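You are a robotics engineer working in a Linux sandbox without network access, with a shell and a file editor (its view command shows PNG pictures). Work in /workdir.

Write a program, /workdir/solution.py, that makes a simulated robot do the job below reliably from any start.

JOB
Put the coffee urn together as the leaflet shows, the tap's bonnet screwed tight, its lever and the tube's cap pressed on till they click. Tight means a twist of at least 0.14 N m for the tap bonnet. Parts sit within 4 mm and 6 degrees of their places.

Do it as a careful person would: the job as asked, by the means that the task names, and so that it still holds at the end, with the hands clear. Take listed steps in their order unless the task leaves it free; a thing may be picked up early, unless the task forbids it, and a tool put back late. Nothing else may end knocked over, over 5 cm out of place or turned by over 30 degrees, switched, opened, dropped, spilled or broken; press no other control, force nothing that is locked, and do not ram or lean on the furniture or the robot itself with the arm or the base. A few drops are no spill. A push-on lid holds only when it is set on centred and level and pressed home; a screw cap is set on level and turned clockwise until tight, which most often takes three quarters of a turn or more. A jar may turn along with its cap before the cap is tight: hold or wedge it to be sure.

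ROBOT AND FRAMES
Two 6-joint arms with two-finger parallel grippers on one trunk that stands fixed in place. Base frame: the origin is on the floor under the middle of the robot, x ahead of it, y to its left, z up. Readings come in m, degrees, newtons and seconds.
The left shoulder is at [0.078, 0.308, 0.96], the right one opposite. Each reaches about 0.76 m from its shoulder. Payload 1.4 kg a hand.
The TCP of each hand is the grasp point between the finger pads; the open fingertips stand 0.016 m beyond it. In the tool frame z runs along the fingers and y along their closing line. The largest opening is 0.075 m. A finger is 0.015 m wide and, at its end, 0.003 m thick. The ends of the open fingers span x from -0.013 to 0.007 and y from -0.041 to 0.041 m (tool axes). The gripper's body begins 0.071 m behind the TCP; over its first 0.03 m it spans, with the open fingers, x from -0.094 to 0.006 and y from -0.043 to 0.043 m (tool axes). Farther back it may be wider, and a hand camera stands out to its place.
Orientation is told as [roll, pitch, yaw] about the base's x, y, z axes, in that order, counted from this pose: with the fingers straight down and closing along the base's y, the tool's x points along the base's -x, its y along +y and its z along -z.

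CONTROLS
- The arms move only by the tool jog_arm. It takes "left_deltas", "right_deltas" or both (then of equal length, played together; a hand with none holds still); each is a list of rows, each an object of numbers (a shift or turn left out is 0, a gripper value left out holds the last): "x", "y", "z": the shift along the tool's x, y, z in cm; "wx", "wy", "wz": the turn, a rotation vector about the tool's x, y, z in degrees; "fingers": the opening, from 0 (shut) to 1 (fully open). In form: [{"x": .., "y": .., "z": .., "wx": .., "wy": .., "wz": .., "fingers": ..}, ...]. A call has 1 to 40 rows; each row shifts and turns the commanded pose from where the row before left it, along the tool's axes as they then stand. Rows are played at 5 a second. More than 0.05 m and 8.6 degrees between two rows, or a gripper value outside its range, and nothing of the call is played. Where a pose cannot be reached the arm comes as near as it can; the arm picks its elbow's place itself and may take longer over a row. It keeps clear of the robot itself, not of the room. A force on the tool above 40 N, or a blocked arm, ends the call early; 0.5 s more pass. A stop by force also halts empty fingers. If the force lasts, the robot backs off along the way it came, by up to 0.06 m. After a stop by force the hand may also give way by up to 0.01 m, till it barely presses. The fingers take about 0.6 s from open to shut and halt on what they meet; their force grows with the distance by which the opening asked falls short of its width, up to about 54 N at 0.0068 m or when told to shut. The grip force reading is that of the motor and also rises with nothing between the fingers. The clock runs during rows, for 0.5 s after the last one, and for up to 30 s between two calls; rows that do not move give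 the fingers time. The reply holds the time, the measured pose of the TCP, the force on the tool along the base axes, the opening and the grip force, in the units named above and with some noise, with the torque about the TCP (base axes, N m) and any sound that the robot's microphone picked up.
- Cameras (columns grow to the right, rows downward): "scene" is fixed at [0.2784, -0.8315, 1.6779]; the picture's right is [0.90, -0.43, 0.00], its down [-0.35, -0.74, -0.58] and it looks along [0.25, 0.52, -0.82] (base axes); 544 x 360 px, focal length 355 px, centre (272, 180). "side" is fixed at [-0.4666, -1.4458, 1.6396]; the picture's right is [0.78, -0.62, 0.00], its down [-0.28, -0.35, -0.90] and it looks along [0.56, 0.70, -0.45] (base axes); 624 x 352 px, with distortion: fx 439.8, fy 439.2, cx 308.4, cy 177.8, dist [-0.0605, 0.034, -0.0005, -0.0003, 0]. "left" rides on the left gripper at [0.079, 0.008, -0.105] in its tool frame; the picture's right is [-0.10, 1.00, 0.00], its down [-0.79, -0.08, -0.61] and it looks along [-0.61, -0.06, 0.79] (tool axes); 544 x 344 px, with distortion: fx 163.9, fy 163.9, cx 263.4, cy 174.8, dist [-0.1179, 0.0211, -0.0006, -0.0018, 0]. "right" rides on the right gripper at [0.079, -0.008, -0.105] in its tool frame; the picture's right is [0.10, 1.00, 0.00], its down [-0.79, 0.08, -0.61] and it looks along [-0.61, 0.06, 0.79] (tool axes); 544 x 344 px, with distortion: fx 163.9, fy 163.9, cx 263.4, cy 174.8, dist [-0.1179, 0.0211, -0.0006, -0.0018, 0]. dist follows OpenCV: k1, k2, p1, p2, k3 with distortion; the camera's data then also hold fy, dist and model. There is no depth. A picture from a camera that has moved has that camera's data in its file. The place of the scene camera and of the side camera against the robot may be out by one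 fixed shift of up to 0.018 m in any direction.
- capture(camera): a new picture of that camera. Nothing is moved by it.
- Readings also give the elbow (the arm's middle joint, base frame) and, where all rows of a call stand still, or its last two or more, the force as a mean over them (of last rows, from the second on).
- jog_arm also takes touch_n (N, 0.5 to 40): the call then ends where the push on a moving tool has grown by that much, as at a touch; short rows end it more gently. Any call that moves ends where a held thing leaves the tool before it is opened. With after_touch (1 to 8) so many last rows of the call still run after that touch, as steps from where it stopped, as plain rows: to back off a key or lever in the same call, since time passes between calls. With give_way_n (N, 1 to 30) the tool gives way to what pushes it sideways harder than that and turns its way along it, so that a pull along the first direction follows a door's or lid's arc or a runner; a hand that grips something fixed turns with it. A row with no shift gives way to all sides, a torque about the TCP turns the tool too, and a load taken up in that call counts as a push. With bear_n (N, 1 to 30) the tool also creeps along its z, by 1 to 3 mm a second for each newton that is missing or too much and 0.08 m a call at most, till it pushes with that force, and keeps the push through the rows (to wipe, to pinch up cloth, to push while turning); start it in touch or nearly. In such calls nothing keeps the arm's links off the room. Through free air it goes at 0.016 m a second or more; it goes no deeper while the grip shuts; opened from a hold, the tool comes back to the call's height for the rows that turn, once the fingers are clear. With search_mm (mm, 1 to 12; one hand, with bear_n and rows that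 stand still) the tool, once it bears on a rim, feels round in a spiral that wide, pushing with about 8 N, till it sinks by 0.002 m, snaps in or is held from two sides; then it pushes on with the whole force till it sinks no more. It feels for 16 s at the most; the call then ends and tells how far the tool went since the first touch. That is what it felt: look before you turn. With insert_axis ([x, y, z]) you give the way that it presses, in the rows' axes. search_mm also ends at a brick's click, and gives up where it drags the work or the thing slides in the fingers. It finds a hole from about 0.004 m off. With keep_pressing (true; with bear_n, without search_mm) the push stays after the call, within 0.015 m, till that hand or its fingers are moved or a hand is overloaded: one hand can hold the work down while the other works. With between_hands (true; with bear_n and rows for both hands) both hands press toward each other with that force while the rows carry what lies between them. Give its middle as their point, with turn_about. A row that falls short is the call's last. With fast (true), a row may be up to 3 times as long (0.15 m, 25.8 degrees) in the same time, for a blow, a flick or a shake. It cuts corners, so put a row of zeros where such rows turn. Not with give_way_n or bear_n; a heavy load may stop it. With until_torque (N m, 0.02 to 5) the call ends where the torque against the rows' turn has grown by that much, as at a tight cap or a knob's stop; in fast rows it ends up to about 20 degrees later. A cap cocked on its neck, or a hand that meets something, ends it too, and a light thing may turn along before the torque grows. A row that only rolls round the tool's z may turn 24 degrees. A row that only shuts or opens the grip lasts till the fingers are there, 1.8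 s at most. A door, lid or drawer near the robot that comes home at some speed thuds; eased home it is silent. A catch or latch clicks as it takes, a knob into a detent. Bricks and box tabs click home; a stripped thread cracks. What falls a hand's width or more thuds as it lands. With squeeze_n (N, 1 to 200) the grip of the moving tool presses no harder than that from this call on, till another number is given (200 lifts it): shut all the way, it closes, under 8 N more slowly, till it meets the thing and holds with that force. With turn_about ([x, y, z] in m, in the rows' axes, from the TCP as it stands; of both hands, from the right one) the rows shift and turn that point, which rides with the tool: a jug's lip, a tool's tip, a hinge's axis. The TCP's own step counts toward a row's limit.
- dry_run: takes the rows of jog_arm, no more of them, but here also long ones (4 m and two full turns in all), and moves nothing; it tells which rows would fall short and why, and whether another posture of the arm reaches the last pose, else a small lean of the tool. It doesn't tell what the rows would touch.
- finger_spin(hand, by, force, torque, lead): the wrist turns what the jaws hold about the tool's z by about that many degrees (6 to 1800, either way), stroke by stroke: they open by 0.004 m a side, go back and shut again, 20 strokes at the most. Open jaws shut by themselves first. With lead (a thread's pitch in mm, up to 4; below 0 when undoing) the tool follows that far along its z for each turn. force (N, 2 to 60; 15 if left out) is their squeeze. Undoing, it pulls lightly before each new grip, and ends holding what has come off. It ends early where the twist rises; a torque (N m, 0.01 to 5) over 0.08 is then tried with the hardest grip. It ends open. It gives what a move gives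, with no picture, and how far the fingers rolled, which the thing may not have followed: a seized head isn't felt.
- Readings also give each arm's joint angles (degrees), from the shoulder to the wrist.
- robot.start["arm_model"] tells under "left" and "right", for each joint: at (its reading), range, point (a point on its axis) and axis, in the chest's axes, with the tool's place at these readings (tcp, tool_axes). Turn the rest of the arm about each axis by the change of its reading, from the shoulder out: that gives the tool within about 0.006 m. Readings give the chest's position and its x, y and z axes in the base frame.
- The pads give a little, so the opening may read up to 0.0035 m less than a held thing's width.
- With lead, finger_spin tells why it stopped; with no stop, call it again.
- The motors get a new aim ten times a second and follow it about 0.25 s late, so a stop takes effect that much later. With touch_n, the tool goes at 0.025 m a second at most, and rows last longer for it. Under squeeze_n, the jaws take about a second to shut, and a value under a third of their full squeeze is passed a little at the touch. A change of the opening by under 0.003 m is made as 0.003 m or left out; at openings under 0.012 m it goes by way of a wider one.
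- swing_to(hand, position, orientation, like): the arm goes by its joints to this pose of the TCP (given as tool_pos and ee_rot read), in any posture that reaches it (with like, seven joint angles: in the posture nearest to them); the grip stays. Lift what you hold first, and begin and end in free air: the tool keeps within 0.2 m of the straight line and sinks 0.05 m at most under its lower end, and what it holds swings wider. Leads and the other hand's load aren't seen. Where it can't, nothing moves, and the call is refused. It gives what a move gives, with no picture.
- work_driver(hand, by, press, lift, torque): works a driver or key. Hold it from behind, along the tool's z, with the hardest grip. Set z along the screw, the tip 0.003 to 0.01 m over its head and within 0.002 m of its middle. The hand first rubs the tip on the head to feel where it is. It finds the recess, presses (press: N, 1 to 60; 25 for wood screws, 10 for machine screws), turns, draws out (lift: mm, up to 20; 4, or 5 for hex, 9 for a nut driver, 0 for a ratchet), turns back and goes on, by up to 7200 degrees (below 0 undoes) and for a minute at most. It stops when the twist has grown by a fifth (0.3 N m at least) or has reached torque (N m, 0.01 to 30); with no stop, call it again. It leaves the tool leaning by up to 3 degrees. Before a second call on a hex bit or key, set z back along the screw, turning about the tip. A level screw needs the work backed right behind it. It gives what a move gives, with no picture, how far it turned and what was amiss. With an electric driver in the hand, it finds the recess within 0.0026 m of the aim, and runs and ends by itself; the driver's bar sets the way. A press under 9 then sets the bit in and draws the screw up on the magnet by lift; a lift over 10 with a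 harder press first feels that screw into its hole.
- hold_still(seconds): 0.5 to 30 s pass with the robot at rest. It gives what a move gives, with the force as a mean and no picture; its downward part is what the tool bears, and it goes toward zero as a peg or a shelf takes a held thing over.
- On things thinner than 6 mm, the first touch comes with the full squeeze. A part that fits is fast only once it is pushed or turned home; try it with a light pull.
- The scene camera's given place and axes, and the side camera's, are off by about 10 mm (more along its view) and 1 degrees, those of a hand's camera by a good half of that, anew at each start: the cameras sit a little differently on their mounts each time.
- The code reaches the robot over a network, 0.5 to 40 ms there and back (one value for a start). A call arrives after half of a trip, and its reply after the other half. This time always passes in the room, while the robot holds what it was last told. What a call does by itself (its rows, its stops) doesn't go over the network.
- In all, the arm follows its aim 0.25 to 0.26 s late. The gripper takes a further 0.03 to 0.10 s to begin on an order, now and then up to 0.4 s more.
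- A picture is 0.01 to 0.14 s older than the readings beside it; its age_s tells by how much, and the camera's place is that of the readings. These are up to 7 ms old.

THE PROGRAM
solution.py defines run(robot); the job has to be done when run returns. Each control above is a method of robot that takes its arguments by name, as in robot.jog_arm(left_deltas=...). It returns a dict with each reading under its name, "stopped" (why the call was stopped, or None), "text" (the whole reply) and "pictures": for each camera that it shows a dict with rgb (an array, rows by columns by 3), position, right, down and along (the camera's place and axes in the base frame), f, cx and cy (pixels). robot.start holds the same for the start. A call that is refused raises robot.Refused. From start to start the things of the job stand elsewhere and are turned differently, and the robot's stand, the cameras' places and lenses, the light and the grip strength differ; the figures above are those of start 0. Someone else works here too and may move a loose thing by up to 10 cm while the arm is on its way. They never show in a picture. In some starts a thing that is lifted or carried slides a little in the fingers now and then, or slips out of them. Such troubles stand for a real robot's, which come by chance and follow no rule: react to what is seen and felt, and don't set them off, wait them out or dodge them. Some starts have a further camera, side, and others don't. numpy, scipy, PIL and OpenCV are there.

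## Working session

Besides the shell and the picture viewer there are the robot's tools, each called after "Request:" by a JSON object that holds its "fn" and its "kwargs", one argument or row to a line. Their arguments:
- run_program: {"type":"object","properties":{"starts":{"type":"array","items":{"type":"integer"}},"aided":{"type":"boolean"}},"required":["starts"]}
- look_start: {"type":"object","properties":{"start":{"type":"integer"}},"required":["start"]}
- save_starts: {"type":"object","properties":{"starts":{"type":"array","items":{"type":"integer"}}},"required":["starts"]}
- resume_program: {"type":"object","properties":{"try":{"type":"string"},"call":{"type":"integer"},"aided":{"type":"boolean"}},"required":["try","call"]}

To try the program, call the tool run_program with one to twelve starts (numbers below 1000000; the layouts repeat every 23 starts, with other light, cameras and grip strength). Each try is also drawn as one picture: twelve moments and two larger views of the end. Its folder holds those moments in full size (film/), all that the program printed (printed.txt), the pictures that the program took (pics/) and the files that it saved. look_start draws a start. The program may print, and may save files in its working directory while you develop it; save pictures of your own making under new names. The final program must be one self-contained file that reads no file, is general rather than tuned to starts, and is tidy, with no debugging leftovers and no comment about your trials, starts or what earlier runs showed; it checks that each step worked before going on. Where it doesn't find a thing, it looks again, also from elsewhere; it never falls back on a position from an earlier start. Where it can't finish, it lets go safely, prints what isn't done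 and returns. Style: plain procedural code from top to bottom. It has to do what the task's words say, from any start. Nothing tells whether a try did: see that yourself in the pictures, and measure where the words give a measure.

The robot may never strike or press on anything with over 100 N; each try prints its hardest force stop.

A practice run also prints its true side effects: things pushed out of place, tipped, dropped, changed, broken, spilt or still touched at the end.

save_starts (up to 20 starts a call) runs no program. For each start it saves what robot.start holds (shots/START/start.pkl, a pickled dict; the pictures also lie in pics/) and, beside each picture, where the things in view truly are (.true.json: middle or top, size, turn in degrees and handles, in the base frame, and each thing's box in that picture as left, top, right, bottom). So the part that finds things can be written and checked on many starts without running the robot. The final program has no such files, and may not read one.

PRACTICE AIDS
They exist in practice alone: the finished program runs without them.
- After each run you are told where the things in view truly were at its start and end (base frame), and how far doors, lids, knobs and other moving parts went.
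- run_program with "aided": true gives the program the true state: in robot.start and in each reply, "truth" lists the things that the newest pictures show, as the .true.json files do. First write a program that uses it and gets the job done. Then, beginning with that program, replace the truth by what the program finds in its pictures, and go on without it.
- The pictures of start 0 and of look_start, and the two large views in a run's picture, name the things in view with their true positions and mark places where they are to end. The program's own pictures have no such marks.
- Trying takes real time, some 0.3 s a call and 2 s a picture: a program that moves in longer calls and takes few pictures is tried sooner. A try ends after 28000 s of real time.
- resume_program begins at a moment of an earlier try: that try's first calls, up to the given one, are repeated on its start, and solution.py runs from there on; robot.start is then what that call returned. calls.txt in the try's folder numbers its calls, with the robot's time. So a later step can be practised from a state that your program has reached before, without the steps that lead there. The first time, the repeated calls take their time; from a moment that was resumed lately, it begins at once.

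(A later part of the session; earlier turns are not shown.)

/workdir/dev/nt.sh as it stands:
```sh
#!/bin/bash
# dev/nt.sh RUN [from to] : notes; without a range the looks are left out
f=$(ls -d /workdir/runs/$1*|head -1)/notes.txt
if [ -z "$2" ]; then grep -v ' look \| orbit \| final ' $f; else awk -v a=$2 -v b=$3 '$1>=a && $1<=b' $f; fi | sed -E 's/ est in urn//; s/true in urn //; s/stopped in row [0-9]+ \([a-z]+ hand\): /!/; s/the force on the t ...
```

Request:
{"fn": "resume_program", "kwargs": {
  "try": "032_start2",
  "call": 309,
  "aided": true
}}

```text
start 2: the program ran to its end; ended at 628 s after 107 calls; force stops 0; side effects: none; picture: runs/041_start2/film.png
truly, at the start (base frame, m): coffee urn middle [0.633, 0.112, 0.87], turned -84.0 degrees; tap plunger middle [0.434, 0.339, 0.789], turned -99.0 degrees; tap spring middle [0.425, 0.284, 0.77], turned -99.0 degrees; sight tube middle [0.407, 0.171, 0.831], turned -99.0 degrees; pump stem middle [0.41, -0.375, 0.835], turned -125.0 degrees; coffee basket middle [0.612, -0.175, 0.775], turned -85.0 degrees; spreader plate middle [0.56, -0.378, 0.748], turned -108.0 degrees; urn lid middle [0.678, 0.407, 0.764], turned -78.0 degrees; tap bonnet middle [0.451, 0.44, 0.749], turned 171.0 degrees; tap lever middle [0.416, 0.227, 0.788], turned -99.0 degrees; tube cap middle [0.429, 0.0, 0.752], turned 105.0 degrees; tap parts board middle [0.421, 0.255, 0.756], turned -99.0 degrees
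truly, at the end (base frame, m): coffee urn middle [0.499, -0.005, 0.87], turned -45.0 degrees; tap plunger middle [0.411, -0.091, 0.845], turned -148.0 degrees; sight tube middle [0.548, -0.095, 0.91], turned -110.0 degrees; pump stem middle [0.41, -0.375, 0.835], turned -125.0 degrees; coffee basket middle [0.612, -0.175, 0.775], turned -85.0 degrees; spreader plate middle [0.56, -0.378, 0.748], turned -108.0 degrees; urn lid middle [0.678, 0.407, 0.764], turned -78.0 degrees; tap bonnet middle [0.412, -0.092, 0.851], turned 109.0 degrees; tap lever middle [0.411, -0.091, 0.887], turned -45.0 degrees; tube cap middle [0.548, -0.095, 0.99], turned 93.0 degrees
```

```bash
cd /workdir && W=250 dev/nt.sh 041 300 400 | sed -E 's/ !?(stem|plate|bonnet|lid|basket|board|lever) [0-9.]+\/[0-9]+\/[0-9]+//g' | cut -c1-150
```

```text
312 500s look left urn 0.81/263/1 tube 1.00/57/0 
313 500s look right urn 0.79/250/0 tube 0.97/37/0 cap 1.00/18/0 
317 508s look right tube 0.98/49/0 urn 0.60/129/1 
319 510s look right tube 0.91/68/0 urn 0.68/151/2 
324 514s look right tube 0.84/231/1 urn 0.78/148/1 | held err [-0.9 0.8 -0.2] tilt est 0.3 true 0
324 514s TAKEN right pitch 63  tube [-16. -187.9 36.7] tilt 0.4 | [-16.8 -188.8] z [36. 211.] tilt 0 yaw -54 F [0.7, 0.8, -0.8] w 10.6 
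327 526s look right urn 0.82/153/1 tube 0.86/242/0 | held err [-0.2 0.2 1.2] tilt est 12.3 true 12
329 528s look right tube 0.81/242/0 urn 0.79/58/5 | held err [-0.6 -0.2 0.4] tilt est 0.7 true 0
331 529s look right tube 0.85/242/0 urn~0.79 0.89/70/2 | held err [-0.1 -0.2 -0.7] tilt est 0.6 true 0
333 531s look right tube 0.86/242/0 urn 0.90/69/2 | held err [-0.6 0.3 -1.4] tilt est 0.2 true 0
334 532s aligned  tube up 167 est 0.1 -1.8 true 1.8 0.2 tilt 0 pitch 63
337 538s lowered left 1.0  tube [68.5 101.2 203.1] tilt 0.5 | [69.4 99.7] z [201. 377.] tilt 2 yaw -67 F [1.9, 0.8, 0.2] w 10.9 
338 538s look right tube~0.66 0.82/226/5{fw -1.7 up 0.2 sw 1.5} urn 0.88/120/5 | held err [0.4 1.4 -0.3] tilt est 1.1 true 2
340 541s look right tube~0.84 0.85/242/0{fw 0.4 up 0.0 sw -1.2} urn 0.90/63/5 | held err [-0.2 0.2 -0.6] tilt est 1.1 true 2
342 542s look right tube 0.84/232/0 urn 0.86/70/0 | held err [-0.2 0.3 -1.4] tilt est 0.8 true 1
344 544s look right tube 0.88/232/0 urn 0.86/72/1 | held err [0.2 0.3 -0.8] tilt est 0.4 true 1
345 545s aligned  tube up 166 est -1.7 -1.3 true 0.9 -1.6 tilt 1 pitch 63
347 549s lowered left 3.9  tube [67.2 101.4 206.1] tilt 0.9 | [68.7 100.4] z [204. 380.] tilt 3 yaw -65 F [0.6, 1.1, -0.5] w 10.6 
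348 549s look right tube~0.62 0.86/226/1{fw 0.3 up -0.0 sw 3.2} urn 0.82/114/2 | held err [0.3 1.6 -0.4] tilt est 2.3 true 3
350 553s look right tube~0.77 0.88/241/7{fw 1.7 up -0.2 sw -1.9} urn 0.88/65/3 | held err [-0.3 -0.2 -0.7] tilt est 2.0 true 1
352 554s look right tube 0.88/231/0 urn 0.89/66/1 | held err [-1.4 0.9 -1. ] tilt est 0.4 true 0
354 555s look right tube 0.88/231/0 urn 0.86/70/1 | held err [-0.9 1.2 -1.3] tilt est 0.2 true 0
355 556s aligned  tube up 166 est 1.4 -1.7 true 4.5 -1.1 tilt 0 pitch 64
358 561s lowered left 45.9  tube [55.3 107.3 248.7] tilt 3.2 | [63.8 103.9] z [246. 422.] tilt 1 yaw -65 F [-2.5, -0.6, -2.6] w 10.6 !
359 561s look right tube~0.48 0.88/228/20{fw -0.1 up -0.0 sw 5.0} urn 0.79/56/1 | held err [-0.7 0.4 -1. ] tilt est 1.9 true 1
361 563s look right tube 0.90/238/0 urn 0.83/42/1 | held err [-0.9 0.1 -0.8] tilt est 2.9 true 3
363 564s look right tube 0.89/238/0 urn 0.78/46/0 | held err [-0.6 0.1 -0.8] tilt est 0.5 true 0
365 565s look right tube 0.89/238/0 urn 0.82/49/0 | held err [0. 0.5 -1.1] tilt est 0.4 true 0
366 566s aligned  tube up 167 est 0.6 1.7 true 2.7 -0.3 tilt 0 pitch 69
369 572s lowered left 0.6  tube [68.5 98.7 202.7] tilt 0.5 | [70.1 99. ] z [201. 377.] tilt 2 yaw -64 F [1.7, 1.3, -0.9] w 10.6 
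370 572s look right tube~0.68 0.85/225/4{fw -1.6 up 0.1 sw 1.4} urn 0.88/114/3 | held err [-0.5 0.7 0.3] tilt est 0.9 true 2
370 572s aligned  tube up 119 est -0.9 0.1 true 0.0 1.1 tilt 2 pitch 69
371 576s lowered left -2.2  tube [76.9 95.7 154.7] tilt 1.1 | [72.2 98.3] z [153. 328.] tilt 0 yaw -65 F [3.1, 1.1, 0.9] w 10.6 
372 576s look right tube~0.79 0.84/180/2{fw 1.5 up -0.0 sw -0.9} urn 0.74/132/1 | held err [-0.6 -0.7 0.5] tilt est 0.3 true 0
372 576s aligned  tube up 71 est -2.2 1.3 true -2.2 1.0 tilt 0 pitch 69
373 579s lowered left -0.8  tube [73.1 98. 111.1] tilt 0.4 | [72.2 98.3] z [111. 286.] tilt 0 yaw -65 F [1.2, -0.6, 0.9] w 10.6 
374 579s look right tube 0.86/171/0 urn 0.82/95/5 | held err [-0.5 0.2 -0.6] tilt est 0.6 true 0
374 579s aligned  tube up 29 est -2.9 0.3 true -2.2 1.0 tilt 0 pitch 69
375 581s lowered left -1.0  tube [72.7 96.9 89.9] tilt 0.5 | [70.8 98.3] z [89. 264.] tilt 0 yaw -65 F [0.1, 0.1, 0.5] w 10.6 
376 581s look right tube 0.82/207/0 urn 0.76/102/4 | held err [0.1 -0.1 -0.2] tilt est 0.8 true 0
378 584s LET GO  tube [72.7 97.7 89.8] tilt 0.6 | [70.8 98.3] z [83. 258.] tilt 0 yaw -65
379 584s look right urn 0.74/121/1 tube 0.83/46/0 
382 590s look left urn 0.85/269/1 
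383 590s look right urn 0.76/247/1 tube 0.90/42/2 cap 1.00/18/0 
387 596s look right cap 1.00/37/3 urn 0.78/213/2 tube 1.00/33/3 
389 598s look right cap 0.91/54/0 !urn 0.49/144/0 
394 603s look right cap 0.94/33/1 !urn 0.52/139/1 tube 0.73/26/0 | held err [-0.2 0.5 1.1] tilt est 0.6 true 0
394 603s TAKEN right pitch 40 tube cap [221.6 153. 35. ] tilt 0.5 | [220.7 152. ] z [34. 59.] tilt 0 yaw 123 F [0.2, 1.2, -0.5] w 28.8 
397 609s look right urn 0.79/232/1 tube 0.89/56/0 cap 1.00/33/5 | held err [-0.7 1.3 0.1] tilt est 0.5 true 0
399 612s look right cap 1.00/33/1 urn 0.77/201/1 tube 0.91/67/1 | held err [-0.2 0.9 -0.4] tilt est 0.3 true 0
```

```bash
cd /workdir; wc -l src/*.py dev/*.py; cat solution.py; cat dev/load.py
```

```text
   144 src/a_geometry.py
    57 src/b_shapes.py
   208 src/c_state.py
   250 src/d_vision.py
    87 src/d_vision2.py
   236 src/e_motion.py
   226 src/f_survey.py
   195 src/g_handle.py
   144 src/h_put.py
   117 src/i_urn.py
    64 src/j_main.py
    65 dev/ba.py
    25 dev/cam.py
    12 dev/dbg.py
    83 dev/dv.py
     4 dev/ed.py
    43 dev/em.py
    14 dev/fing.py
    25 dev/intr.py
    68 dev/kin.py
    69 dev/ks.py
    27 dev/lay.py
     9 dev/lg.py
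     3 dev/load.py
     2 dev/load0.py
    15 dev/mk_lay.py
    17 dev/mont.py
     4 dev/nomodel.py
     9 dev/plot.py
    21 dev/rp.py
    46 dev/sba.py
    12 dev/sba2.py
    33 dev/shapes.py
    60 dev/shp.py
    38 dev/shp2.py
     9 dev/sv.py
    12 dev/t1.py
     6 dev/t2.py
    25 dev/t3.py
    11 dev/t4.py
     7 dev/t5.py
    13 dev/t6.py
    16 dev/t7.py
    10 dev/t8.py
    10 dev/t9.py
     8 dev/tl.py
   190 dev/tools.py
   114 dev/vis.py
    28 dev/zoom.py
  2891 total
exec(open('/workdir/dev/load.py').read())
def main():
    next_step(); next_step()
def run(robot): resume(robot, '032_start2', 309, main)
import glob as _g
for _f in sorted(_g.glob('/workdir/src/*.py'))+['/workdir/dev/tools.py']:
    exec(compile(open(_f).read(),_f,'exec'),globals())
```

```bash
cd /workdir; cat src/h_put.py src/j_main.py
```

```text
# ---------------------------------------------------------------- putting in

# Where a part ends, in the urn's axes; how far above that it meets its guide, and how far above it is let go or worked home (mm).
SEATS = {PLUNGER: (TAP @ shift(z=0.078), 36, 2), SPRING: (TAP @ shift(z=0.097), 35, 18), BONNET: (TAP @ shift(z=0.1025), 29.5, 5),
         LEVER: (TAP @ shift(z=0.1205), 11.5, 4), GLASS: (GAUGE @ shift(z=0.083), 164, 8), CAP: (GAUGE @ shift(z=0.238), 21, 7),
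         STEM: (shift(z=0.05), 15, 2), BASKET: (shift(z=0.162), 80, 5), SPREADER: (shift(z=0.224), 16, 3), LID: (shift(z=0.251), 12, 1)}
ON_TAP = (PLUNGER, SPRING, BONNET, LEVER)
THREAD = 0.002
# Where a part is offered, try after try: ahead of the hand and to its left (mm). A part that bears on a rim creeps ahead.
OFFERS = [(-0.5, 0), (-2, 0), (1, 0), (-0.5, 1.5), (-0.5, -1.5), (-3.5, 0)]


def ease_of_putting(hand, name, holds):
    """For holds given as the tool's pose in the axes of the seat."""
    seat, mouth, free = SEATS[name]
    low, high = (pose_of(URN) @ seat @ shift(z=up / 1000) @ holds for up in (free, mouth + 20))
    return ease(hand, np.stack([low, high, backed(low, 0.045)], -3), room({name: None}), GRIPS[name][1] / 1000 + 0.012)


def ease_by_spin(hand):
    """For the part in the hand, turned on its seat by each of the HEADINGS."""
    name = HELD[hand]
    merit = ease_of_putting(hand, name, turn("z", HEADINGS) @ inverse(POSE[name]))
    return np.where((name != LEVER) | (HEADINGS % 180 == 0), merit, -1)


def best_hold(hand, name):
    """The hold with which the hand best takes the part and puts it in; how well it can do both, and each alone."""
    holds = all_holds(name)
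    taking, putting = ease_of_taking(hand, name, pose_of(name), holds), ease_of_putting(hand, name, holds)
    if name == BONNET:
        putting = np.minimum(putting, (putting > 1).sum(1, keepdims=True) / 8)
    putting = np.maximum(putting, np.roll(putting, len(HEADINGS) // 2, 1)) if name == LEVER else putting.max(1, keepdims=True)
    merit = varied(np.minimum(taking, putting) + 0.1 * (taking + putting) - 0.005 * np.abs(PITCHES[:, None] - 30))
    return dict(hold=holds.reshape(-1, 4, 4)[merit.argmax()], both=merit.max(), taking=taking.max(), putting=putting.max())


def over_seat(name, spin, up):
    """The tool's pose that holds the part so many mm over its seat."""
    return pose_of(URN) @ SEATS[name][0] @ turn("z", spin) @ shift(z=up / 1000) @ inverse(POSE[name])


def off_seat(name):
    """How far the part is from its seat: aside and above (mm), and tilted (degrees)."""
    pose = inverse(SEATS[name][0]) @ relative(URN, name)[0]
    return 1000 * length(pose[:2, 3]), 1000 * pose[2, 3], np.degrees(np.arccos(min(pose[2, 2], 1)))


def press_home(hand):
    """Press down harder and harder, taking out any push to the side, till it clicks; then ease off."""
    clicks, start, ordered, idle, push = NOW["clicks"], angles(hand), read_tool(hand), reading(hand, "ft_force"), -8 * UP
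    for _ in range(9):
        target = pushing(hand, start, push)
        stopped, ordered = jog(hand, rows_along([ordered, target]) + [{}] * 2)["stopped"], target
        felt = reading(hand, "ft_force") - idle
        if stopped or NOW["clicks"] > clicks or felt[2] > 28:
            break
        push = push + [0.7 * felt[0], 0.7 * felt[1], -5]
    if not stopped:
        jog(hand, rows_along([ordered, read_tool(hand)]) + [{}])
    return NOW["clicks"] > clicks


def orbit(hand, name, degrees, drop=0.0, **options):
    """Swing the hand round the thing's upright axis; gives the degrees that it went, and why it stopped."""
    start, count = tool_pose(hand), int(abs(degrees) / 8) + 1
    axis = shift(*pose_of(name)[:3, 3])
    poses = [as_read(hand, axis @ turn("z", degrees * k / count) @ shift(z=-drop * k / count) @ inverse(axis) @ start) for k in range(1, count + 1)]
    reply = jog(hand, rows_along([read_tool(hand)] + poses) + [{}], **options)
    return wrap(bearing((tool_pose(hand) @ inverse(start))[:, 0]) - degrees / 2) + degrees / 2, reply["stopped"]


def screw_tight(hand, spin):
    """Turn the bonnet clockwise, stroke by stroke, till the twist stops the hand twice running."""
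    free = ease_by_spin(hand)
    free = np.roll(free, -int(spin / 10)) > 0.6 * free.max()
    left, right = 10 * (np.argmin(free[:10].tolist() + [False]) - 1), 10 * np.argmin(free[:-10:-1].tolist() + [False])
    at, total, stops = 0.0, 0.0, 0
    while total < 1800:
        went, stopped = orbit(hand, BONNET, -right - at, THREAD * (right + at) / 360, until_torque=0.28)
        at, total = at + went, total - went
        stops = (stops + 1 if went > -30 else 1) if stopped else 0
        if stops >= 2:
            return total > 600
        set_fingers(hand, gape(BONNET))
        at += orbit(hand, BONNET, left - at)[0]
        slide(hand, over_seat(BONNET, spin + at, max(0, 5.7 - 1000 * THREAD * total / 360)))
        set_fingers(hand, 0, squeeze_n=30)
    return False


def offer(hand, spin, aside, level):
    """Line the part up, so many mm over its seat, and lower it. True if it has gone into its guide."""
    name, shares = HELD[hand], []
    free = SEATS[name][2]
    aside = shift(*carry(turn("z", bearing(tool_pose(hand)[:, 1]) - 90), np.r_[aside, 0][None] / 1000)[0])
    for up in (12, 7, 3):
        check_hold(hand)
        shares.append(look(hand, name, URN))
        if ease_by_spin(hand)[HEADINGS == spin] < 0:
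            return False
        glide(hand, aside @ over_seat(name, spin, level + up))
    if all(share[URN] < ABSENT for share in shares):
        lose(URN)
    if shares[-1][name] < ABSENT:
        return False
    for up in [*np.arange(level - 45, free + 15, -45), free]:
        lower(hand, aside @ over_seat(name, spin, up))
        check_hold(hand)
        absent = look(hand, name, URN)[name] < ABSENT
        beside, above, tilt = off_seat(name)
        if absent or beside > 4 or tilt > 6 or above > up + (8 if name == LEVER else 4):
            return False
    return True


def put_in(hand):
    """Fit the part in the hand to the urn. False if it does not go in as it is held."""
    name, merit = HELD[hand], varied(ease_by_spin(hand))
    spin, (seat, mouth, _) = HEADINGS[merit.argmax()], SEATS[name]
    if merit.max() < 0:
        return False
    park(OTHER[hand], 45)
    point, level = np.r_[(pose_of(URN) @ seat)[:2, 3], TABLE + (0.14 if name in ON_TAP else 0.26)], mouth
    sight(hand, URN, point, aim(hand, over_seat(name, spin, level + 20)))
    travel(hand, aim(hand, over_seat(name, spin, level + 20)))
    for aside in OFFERS:
        done = offer(hand, spin, aside, level)
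        if done and name in (BONNET, LEVER, CAP):
            done = screw_tight(hand, spin) if name == BONNET else press_home(hand)
            add_doubt(URN, doubt(2, 0, 0, 2))
        if done:
            let_go(hand, URN)
            believe(name, seat @ turn("z", spin), doubt(0.7, 0.7, 0.7, 2 * (name == LEVER)), URN)
            look(hand, URN, name)
            return True
        add_doubt(URN, doubt(1, 0, 0, 1))
        above = off_seat(name)[1]
        level = mouth - 30 if above < mouth - 60 else level
        glide(hand, shift(z=(level + 20 - above) / 1000) @ tool_pose(hand), 0.006)
    glide(hand, shift(z=(mouth - level) / 1000) @ tool_pose(hand), 0.006)
    return False


# ---------------------------------------------------------------- the job

def parts_left():
    return [name for name in SEATS if ON.get(name) != URN]


def fetch(name):
    """Take a part so that it can be put in. If no hand can do both, first move the part or the urn."""
    fussy = 0
    for _ in range(9):
        if not sure(name):
            raise Trouble(f"the {name} is not found")
        options = {hand: best_hold(hand, name) for hand in SIDE}
        both, taker, putter = (max(SIDE, key=lambda hand: options[hand][key]) for key in ("both", "taking", "putting"))
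        if options[both]["both"] > 0.3:
            return take(both, name, options[both]["hold"])
        if name == LID and options[taker]["taking"] < 0.5 and stroke_lid_near():
            continue
        if options[putter]["putting"] < 0.5 or not set_aside(name, [putter]):
            fussy = min(fussy + 1, 3)
            bring_urn_near(parts_left(), fussy)
    raise Trouble(f"the {name} cannot be taken so that it goes in")


def put_away(hand):
    set_down(hand, free_spots(HELD[hand], [hand]))


def next_step():
    """Go on from whatever state the work is in, till the next part is in."""
    for hand in list(HELD):
        check_hold(hand)
    take_stock()
    for hand, name in list(HELD.items()):
        if name != parts_left()[0] or not NOW["urn is near"]:
            put_away(hand)
    if not NOW["urn is near"]:
        bring_urn_near(parts_left())
        NOW["urn is near"] = True
    if not HELD:
        fetch(parts_left()[0])
    (hand, name), = HELD.items()
    if not put_in(hand):
        if name != GLASS:   # it is too slender to stand
            put_away(hand)
        raise Trouble(f"the {name} did not go in")


def run(robot):
    begin(robot)
    NOW.update({"urn is near": False, "setbacks": 0})
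    survey()
    while parts_left() and NOW["setbacks"] < 8:
        try:
            next_step()
            NOW["setbacks"] = 0
        except Trouble as trouble:
            print("Trouble:", trouble)
            NOW["setbacks"] += 1
            report(trouble)
    for hand in SIDE:
        park(hand, 45)
```

```bash
cd /workdir; cat src/a_geometry.py src/b_shapes.py src/c_state.py
```

```text
"""Put the coffee urn together as the leaflet shows.

Poses are 4 x 4 matrices in the base frame (m), angles are in degrees, and the shapes of the things are given in mm.
"""
import cv2
import numpy as np
from scipy.ndimage import maximum_filter
from scipy.spatial import ConvexHull
from scipy.spatial.transform import Rotation

TABLE = 0.74
SIDE = {"left": 1, "right": -1}
OTHER = {"left": "right", "right": "left"}
UP = np.array([0.0, 0.0, 1.0])
OPEN = 0.075
RANDOM = np.random.default_rng(1)


# ---------------------------------------------------------------- poses

def shift(x=0.0, y=0.0, z=0.0):
    x, y, z = np.broadcast_arrays(x, y, z)
    pose = np.tile(np.eye(4), x.shape + (1, 1))
    pose[..., 0, 3], pose[..., 1, 3], pose[..., 2, 3] = x, y, z
    return pose


def turn(axis, degrees):
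    angle = np.radians(degrees)
    i, j = {"x": (1, 2), "y": (2, 0), "z": (0, 1)}[axis]
    pose = np.tile(np.eye(4), np.shape(angle) + (1, 1))
    pose[..., i, i] = pose[..., j, j] = np.cos(angle)
    pose[..., j, i], pose[..., i, j] = np.sin(angle), -np.sin(angle)
    return pose


def nudge(six):
    """The pose made of a shift (m) and a rotation vector (radians)."""
    pose = shift(six[..., 0], six[..., 1], six[..., 2])
    pose[..., :3, :3] = Rotation.from_rotvec(six[..., 3:]).as_matrix()
    return pose


def apart(a, b):
    """The shift and the rotation vector, in the axes of a, that lead from a to b."""
    step = inverse(a) @ b
    return np.concatenate([step[..., :3, 3], Rotation.from_matrix(step[..., :3, :3]).as_rotvec()], -1)


def inverse(pose):
    back = np.tile(np.eye(4), pose.shape[:-2] + (1, 1))
    back[..., :3, :3] = np.swapaxes(pose[..., :3, :3], -1, -2)
    back[..., :3, 3:] = -back[..., :3, :3] @ pose[..., :3, 3:]
    return back


def carry(pose, points):
    return points @ np.swapaxes(pose[..., :3, :3], -1, -2) + pose[..., None, :3, 3]


def length(v):
    return np.linalg.norm(v, axis=-1)


def unit(v):
    return v / (length(v)[..., None] + 1e-12)


def bearing(v):
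    return np.degrees(np.arctan2(v[..., 1], v[..., 0]))


def wrap(degrees):
    return (degrees + 180) % 360 - 180


def standing(x, y, yaw=0.0, z=TABLE):
    return shift(x, y, z) @ turn("z", yaw)


def pointing(heading, pitch=0.0, roll=0.0):
    """Tool axes: the camera looks toward the heading, and the fingers lean that way from straight down by the pitch."""
    return turn("z", heading) @ turn("y", 180 - np.asarray(pitch)) @ turn("z", roll)


# ---------------------------------------------------------------- arms

LOW = np.array([-148.0, -88.0, 22.0, -88.0, 2.0, -118.0])
HIGH = np.array([173.0, 118.0, 175.0, 88.0, 178.0, 118.0])
STIFFNESS = np.array([400.0, 400.0, 400.0, 15.0, 15.0, 15.0])
UPPER_ARM, FOREARM, WRIST = 0.264, (0.245, 0.06), 0.074
WRIST_TO_TOOL = turn("y", 180) @ shift(0.044, 0, 0.1663)


def shoulder(hand):
    return np.array([0.06, 0.3 * SIDE[hand], 0.96])


def links(hand, q):
    """The poses of upper arm, forearm, wrist and tool for joint angles q (one set or many)."""
    s, q = SIDE[hand], np.moveaxis(np.asarray(q, float), -1, 0)
    upper = shift(*shoulder(hand)) @ turn("z", -s * q[0]) @ shift(0.02) @ turn("y", q[1])
    fore = upper @ shift(z=UPPER_ARM) @ turn("y", q[2] - 90)
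    wrist = fore @ shift(FOREARM[0], 0, FOREARM[1]) @ turn("y", q[3] - 90) @ shift(z=-WRIST)
    return upper, fore, wrist, wrist @ turn("x", s * (q[4] - 90)) @ turn("z", s * q[5]) @ WRIST_TO_TOOL


def joints_for(hand, tool):
    """The joint angles at which the tool reads this pose (one or many); nan where it is too far."""
    s, flange = SIDE[hand], tool @ inverse(WRIST_TO_TOOL)
    centre = flange[..., :3, 3] - shoulder(hand)
    m = turn("z", -bearing(centre)) @ flange
    pitch = np.arctan2(m[..., 0, 2], m[..., 2, 2])
    out, up = length(centre[..., :2]) - 0.02 + WRIST * np.sin(pitch), centre[..., 2] + WRIST * np.cos(pitch)
    fore = np.hypot(*FOREARM)
    cosine = (out ** 2 + up ** 2 - UPPER_ARM ** 2 - fore ** 2) / (2 * UPPER_ARM * fore)
    bend = np.arccos(np.where(np.abs(cosine) <= 1, cosine, np.nan))
    lift = np.arctan2(out, up) - np.arctan2(fore * np.sin(bend), UPPER_ARM + fore * np.cos(bend))
    elbow = bend + np.arctan2(FOREARM[1], FOREARM[0])
    return np.degrees(np.stack([-s * np.radians(bearing(centre)), lift, elbow, pitch + np.pi - lift - elbow,
                                np.pi / 2 - s * np.arcsin(np.clip(m[..., 1, 2], -1, 1)),
                                s * np.arctan2(m[..., 1, 0], m[..., 1, 1])], -1))


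def slack(q):
    """Degrees left to the nearest joint limit."""
    return np.nan_to_num(np.minimum(q - LOW, HIGH - q).min(-1), nan=-99.0)


def hand_balls(width):
    """Balls (x, y, z, radius in the tool's axes) that make up the fingers, the gripper and the camera."""
    balls = [(72, 0, -112, 25), (80, 0, -120, 20), (45, 0, -124, 11), (20, 0, -124, 11), (-44, 0, -118, 32), (-44, 0, -148, 32)]
    balls += [(x, y, -84, 17) for x in (-78, -55, -32, -10) for y in (-28, 0, 28)] + [(-4, y, -68, 10) for y in (-36, -18, 0, 18, 36)]
    for z in (14.5, 8, 1, -7, -17, -29, -42, -55):
        half = 1.5 + 0.15 * (14.5 - z)
        back, front = np.interp(z, [-60, -4, 16], [-65, -13, -5]), np.interp(z, [-4, 16], [7, 4])
        balls += [(x, s * (500 * width + half), z, half) for x in np.linspace(back + half, front - half, 3) for s in (-1, 1)]
    return np.array(balls) / 1000


ARM_BALLS = [np.array(b) / 1000 for b in (
    [(0, 0, z, 48) for z in (0, 66, 132, 198, 264)],
    [(x, 0, 60, 40) for x in (45, 95, 145, 195, 245)],
    [(0, 0, 0, 36), (30, 0, 0, 36), (62, 0, 0, 35), (45, 0, 45, 35)])]


# ---------------------------------------------------------------- the things

# How the inside of an edge looks against its outside: weights on the step in red, green and blue going outward.
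DARK, PALE, GREY, RED, BLUE, ANY = range(6)
CUES = np.array([[1 / 3, 1 / 3, 1 / 3], [-0.7, 0, 0], [-0.8, 1.3, -0.5], [-0.8, 0.8, 0], [0, 1.5, -1.5], [0, 0, 0]], np.float32)


def tube(radius, z0, z1, bore=0.0, at=np.eye(4), **edges):
    """A round solid. Its edges that show: sides, top and bottom (against the background), lip (all the top),
    collar (the near half of the top), hole, bead (a rolled rim), band (a painted ring)."""
    return dict(at=at @ shift(z=(z0 + z1) / 2000), size=np.array([radius, radius, (z1 - z0) / 2, radius, bore or -999]) / 1000, edges=edges)


def block(half_x, half_y, z0, z1, at=np.eye(4), **edges):
    """A square solid. Its edges that show: sides and top (against the background), lip (all the top)."""
    return dict(at=at @ shift(z=(z0 + z1) / 2000), size=np.array([half_x, half_y, (z1 - z0) / 2, 9999, -999]) / 1000, edges=edges)


def all_round(cue):
    return dict(sides=cue, top=cue, bottom=cue)


URN, BOARD, PLUNGER, SPRING, BONNET, LEVER = "coffee urn", "tap parts board", "tap plunger", "tap spring", "tap bonnet", "tap lever"
GLASS, CAP, STEM, BASKET, SPREADER, LID = "sight tube", "tube cap", "pump stem", "coffee basket", "spreader plate", "urn lid"
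LEAFLET = "leaflet"
TAP, GAUGE = shift(0.165), shift(0.0705, 0.1)
ALONG_X, ALONG_Y = turn("y", 90), turn("x", -90)
URN_BODY = [tube(91.8, 257.5, 260.3, 86, bead=ANY), tube(88, 54, 257.5, 86), tube(93.2, 0, 54, sides=DARK, bottom=DARK, collar=DARK)]
SHAPES = {
    URN: URN_BODY + [tube(15, 73, 114.6, 11, at=TAP, sides=DARK, top=DARK), tube(6.6, 47.1, 66, at=TAP, sides=DARK, bottom=DARK),
                     tube(11, 66, 76, at=TAP), tube(8, 86, 152, at=shift(z=0.085) @ ALONG_X),
                     tube(11.7, 221, 246, 7, at=GAUGE), tube(11.7, 70, 97, 7, at=GAUGE)]
    + [block(12, 4, z, z + 9, at=turn("z", bearing(GAUGE[:2, 3])) @ shift(0.099)) for z in (76, 226)]
    + [tube(6.1, -25, 25, at=shift(0, s * 0.122, 0.2158) @ ALONG_X, sides=DARK) for s in (-1, 1)]
    + [tube(6.1, -14, 14, at=shift(x, s * 0.103, 0.2158) @ ALONG_Y, sides=DARK) for s in (-1, 1) for x in (-0.031, 0.031)],
    BOARD: [block(110, 25, 0, 22.2, lip=PALE)],
    PLUNGER: [tube(10, 5, 18.7, sides=RED, top=RED), tube(8, 0, 5, bottom=RED), tube(4.6, 18.7, 53.5, sides=ANY, top=ANY)],
    SPRING: [tube(7.8, 0, 16, 5.5, **all_round(DARK))],
    LEVER: [tube(9.7, 0, 15.4, sides=RED, bottom=RED), block(4.3, 7.9, 15.4, 28, sides=RED), block(4.3, 9.1, 28, 40, sides=RED),
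            block(4.3, 10.4, 40, 52, sides=RED, top=RED)],
    GLASS: [tube(6, 0, 175, sides=BLUE, top=BLUE)],
    BONNET: [tube(20.9, 0, 17.8, **all_round(DARK))],
    CAP: [tube(14.6, 0, 24, **all_round(DARK))],
    STEM: [tube(27.4, 0, 10.2, lip=PALE), tube(4.9, 10.2, 190, sides=ANY, top=ANY), tube(13, 110, 112.6, lip=ANY)],
    BASKET: [tube(70.6, 60, 62.7, 66, lip=GREY), tube(69.3, 2, 60, 66), tube(66, 0, 3), tube(9, 3, 70.5, 5.2, hole=DARK)],
    SPREADER: [tube(71.6, 0, 3.8, lip=PALE), tube(15.2, 3.8, 16, 9.2, hole=DARK)],
    LID: [tube(94.3, 0, 11.6, lip=GREY), tube(60, 11.6, 20), tube(30, 20, 25), tube(9, 25, 33.4), tube(16.9, 33.4, 48, **all_round(DARK))],
    LEAFLET: [block(210, 149, -3, 0, at=shift(z=0.002) @ turn("x", 62) @ shift(0, 0.149), lip=PALE), block(210, 25, 0, 250, at=shift(0, 0.17))],
}
UP_CLOSE = {GLASS: [tube(6, 0, 175, **all_round(BLUE))] + [tube(6, z - 1, z + 1, band=RED) for z in np.linspace(44, 131.8, 5)],
            BASKET: [tube(70.3, 59.8, 62.3, 67.1, lip=ANY, hole=DARK), tube(9, 3, 70.4, 4.7, hole=DARK)],
            LID: [tube(94.4, 0, 12, lip=ANY), tube(17, 33.5, 47.5, **all_round(DARK))]}
IN_HAND = {**UP_CLOSE, SPRING: [], BASKET: [tube(69.6, 1.7, 60, sides=ANY, bottom=ANY)]}
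ON_BOARD = {PLUNGER: shift(-0.085, 0, 0.022), SPRING: shift(-0.03, 0, 0.022), LEVER: standing(0.028, 0, 90, 0.022), GLASS: shift(0.085, 0, 0.004)}
SURROUNDINGS = [block(3000, 3000, -500, 0, at=shift(z=TABLE)), block(170, 400, -500, 0, at=shift(0, 0, 0.91))]


# ---------------------------------------------------------------- what the program knows
#
# One Kalman filter holds the poses of the things together with the errors of the arms and the cameras. Every
# picture corrects both, so the arms grow more exact as they work.

NOW = {}      # the robot, its newest readings and joint angles, the filter's covariance
POSE = {}     # name -> pose in the axes of what carries it
ON = {}       # name -> the thing or hand that carries it; None for the room
BENT = {}     # "<hand> joints", "<hand> sag" -> six joint errors in degrees
HELD = {}     # hand -> thing
ASTRAY = set()  # the things that are not where POSE has them
SLOTS = list(SHAPES) + ["scene camera", "side camera"] + [f"{hand} {part}" for hand in SIDE for part in ("base", "joints", "sag", "drift", "camera")]
SLOT = {name: slice(6 * k, 6 * k + 6) for k, name in enumerate(SLOTS)}


class Trouble(Exception):
    """A step did not work."""


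def doubt(across, up, tilt, spin):
    """The covariance of a pose from its standard deviations in mm and degrees."""
    return np.diag(np.r_[np.array([across, across, up]) / 1000, np.radians([tilt, tilt, spin])] ** 2)


DRIFT = doubt(0.8, 0.8, 0.15, 0.15)


def set_doubt(name, covariance):
    NOW["doubt"][SLOT[name], :] = NOW["doubt"][:, SLOT[name]] = 0
    NOW["doubt"][SLOT[name], SLOT[name]] = covariance


def add_doubt(name, covariance):
    NOW["doubt"][SLOT[name], SLOT[name]] += covariance


def believe(name, pose, covariance, on=None):
    POSE[name], ON[name] = pose, on
    set_doubt(name, covariance)


def doubt_the_robot():
    """Forget how well the arms and cameras are known."""
    for hand in SIDE:
        set_doubt(f"{hand} base", doubt(7, 4, 0.8, 0.3))
        set_doubt(f"{hand} joints", np.diag(np.square([0.7, 0.8, 0.8, 2.5, 2.5, 3.5])))
        set_doubt(f"{hand} sag", np.eye(6) * 0.5 ** 2)
        set_doubt(f"{hand} drift", DRIFT)
        set_doubt(f"{hand} camera", doubt(4, 5, 0.6, 0.6))


def call(control, **arguments):
    reply = getattr(NOW["robot"], control)(**arguments)
    if "left_tool_pos" in reply:
        take_readings(reply)
    NOW["clicks"] += any(line.startswith("heard") and ("snap" in line or "click" in line) for line in reply["text"].splitlines())
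    return reply


def take_readings(reply):
    NOW["reading"] = reply
    for hand in SIDE:
        q = joints_for(hand, read_tool(hand))
        set_angles(hand, q if q[2] > 30 else np.delete(reading(hand, "joint angles"), 2))


def set_angles(hand, q):
    """The arm stands at q now. What was learnt of its local error fades with the way it has come."""
    keep, slot = np.exp(-length(q - NOW.get(hand, q)) / 40), SLOT[f"{hand} drift"]
    POSE[f"{hand} drift"] = nudge(keep * apart(np.eye(4), POSE[f"{hand} drift"]))
    NOW["doubt"][slot, :] *= keep
    NOW["doubt"][:, slot] *= keep
    add_doubt(f"{hand} drift", (1 - keep ** 2) * DRIFT)
    NOW[hand] = q


def reading(hand, name):
    return np.array(NOW["reading"][f"{hand}_{name}"], float)


def read_tool(hand):
    roll, pitch, yaw = reading(hand, "ee_rot")
    return shift(*reading(hand, "tool_pos")) @ turn("z", yaw) @ turn("y", pitch) @ turn("x", roll) @ turn("y", 180)


def angles(hand):
    return NOW[hand]


def opening(hand):
    return float(reading(hand, "gripper_width"))


def levers(q):
    """How the six sag figures bend the six joints at angles q."""
    a = np.radians(q)
    upper, fore, wrist = np.sin(a[..., 1]), np.sin(a[..., 1] + a[..., 2]), np.sin(a[..., 1] + a[..., 2] + a[..., 3])
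    matrix = np.zeros(a.shape + (6,))
    for k, (joint, lever) in enumerate([(1, upper), (1, fore), (2, fore), (2, wrist), (3, wrist), (4, np.cos(a[..., 4]))]):
        matrix[..., joint, k] = lever
    return matrix


def true_tool(hand, q):
    """Where the tool truly is when the joints read q."""
    bent = q + BENT[f"{hand} joints"] + levers(q) @ BENT[f"{hand} sag"]
    return POSE[f"{hand} base"] @ shift(*-shoulder(hand)) @ links(hand, bent)[3] @ POSE[f"{hand} drift"]


def tool_pose(hand):
    return true_tool(hand, angles(hand))


def aim(hand, tool):
    """The joint readings at which the tool truly has this pose (one or many); nan where it is too far."""
    q = joints_for(hand, shift(*shoulder(hand)) @ inverse(POSE[f"{hand} base"]) @ tool @ inverse(POSE[f"{hand} drift"])) - BENT[f"{hand} joints"]
    return q - levers(q) @ BENT[f"{hand} sag"]


def as_read(hand, tool):
    """The pose to command so that the tool truly gets this one."""
    q = aim(hand, tool)
    return links(hand, q)[3] if np.isfinite(q).all() else tool @ inverse(tool_pose(hand)) @ read_tool(hand)


def pose_of(name):
    if name is None:
        return np.eye(4)
    return tool_pose(name) if name in SIDE else pose_of(ON[name]) @ POSE[name]


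def sure(name):
    return name is None or name in SIDE or name in POSE and name not in ASTRAY and sure(ON[name])


def adjoint(pose):
    matrix = np.kron(np.eye(2), pose[:3, :3])
    matrix[:3, 3:] = np.cross(pose[:3, 3], pose[:3, :3].T).T
    return matrix


def influence(name):
    """How the errors in the filter move this thing, camera or tool, in its own axes."""
    matrix = np.zeros((6, 6 * len(SLOTS)))
    if name in SIDE:
        q, tool = angles(name), tool_pose(name)
        by_joint = apart(tool, true_tool(name, q + 0.01 * np.eye(6))).T / 0.01
        matrix[:, SLOT[f"{name} base"]] = adjoint(inverse(tool) @ POSE[f"{name} base"])
        matrix[:, SLOT[f"{name} joints"]], matrix[:, SLOT[f"{name} sag"]] = by_joint, by_joint @ levers(q)
        matrix[:, SLOT[f"{name} drift"]] = np.eye(6)
    elif name is not None:
        matrix = adjoint(inverse(POSE[name])) @ influence(ON[name])
        matrix[:, SLOT[name]] += np.eye(6)
    return matrix


def relative(origin, name):
    """The pose of one against the other, and how the errors in the filter move it."""
    pose = inverse(pose_of(origin)) @ pose_of(name)
    return pose, influence(name) - adjoint(inverse(pose)) @ influence(origin)


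def hand_over(name, carrier):
    """From now on the thing moves with this hand or thing."""
    change = np.eye(6 * len(SLOTS))
    POSE[name], change[SLOT[name]] = relative(carrier, name)
    ON[name], NOW["doubt"] = carrier, change @ NOW["doubt"] @ change.T


def correct(origin, name, measured, weight, ahead=0.0):
    """Take in a measurement of one against the other, given as a pose and a small step ahead of it.
    The weight is the inverse of its covariance and may be singular."""
    done = np.zeros(6 * len(SLOTS))
    for _ in range(3):
        pose, matrix = relative(origin, name)
        gain = NOW["doubt"] @ matrix.T @ np.linalg.solve(weight @ matrix @ NOW["doubt"] @ matrix.T + np.eye(6), weight)
        step = gain @ (matrix @ done - apart(measured, pose) + ahead) - done
        done += step
        for key in POSE:
            POSE[key] = POSE[key] @ nudge(step[SLOT[key]])
        for key in BENT:
            BENT[key] = BENT[key] + step[SLOT[key]]
    NOW["doubt"] -= gain @ matrix @ NOW["doubt"]
    NOW["doubt"] = (NOW["doubt"] + NOW["doubt"].T) / 2


def camera_place(picture):
    pose = shift(*picture["position"])
    pose[:3, :3] = Rotation.from_matrix(np.c_[picture["right"], picture["down"], picture["along"]]).as_matrix()
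    return pose


def begin(robot):
    for store in (NOW, POSE, ON, BENT, HELD, ASTRAY):
        store.clear()
    NOW.update(robot=robot, clicks=0, doubt=np.zeros((6 * len(SLOTS),) * 2))
    for hand in SIDE:
        POSE[f"{hand} base"], POSE[f"{hand} drift"] = shift(*shoulder(hand)), np.eye(4)
        BENT[f"{hand} joints"], BENT[f"{hand} sag"] = np.zeros(6), np.zeros(6)
    take_readings(robot.start)
    for camera, picture in robot.start["pictures"].items():
        if camera in SIDE:
            POSE[f"{camera} camera"], ON[f"{camera} camera"] = inverse(read_tool(camera)) @ camera_place(picture), camera
        elif f"{camera} camera" in SLOT:
            believe(f"{camera} camera", camera_place(picture), doubt(13, 18, 1, 1))
    doubt_the_robot()
```

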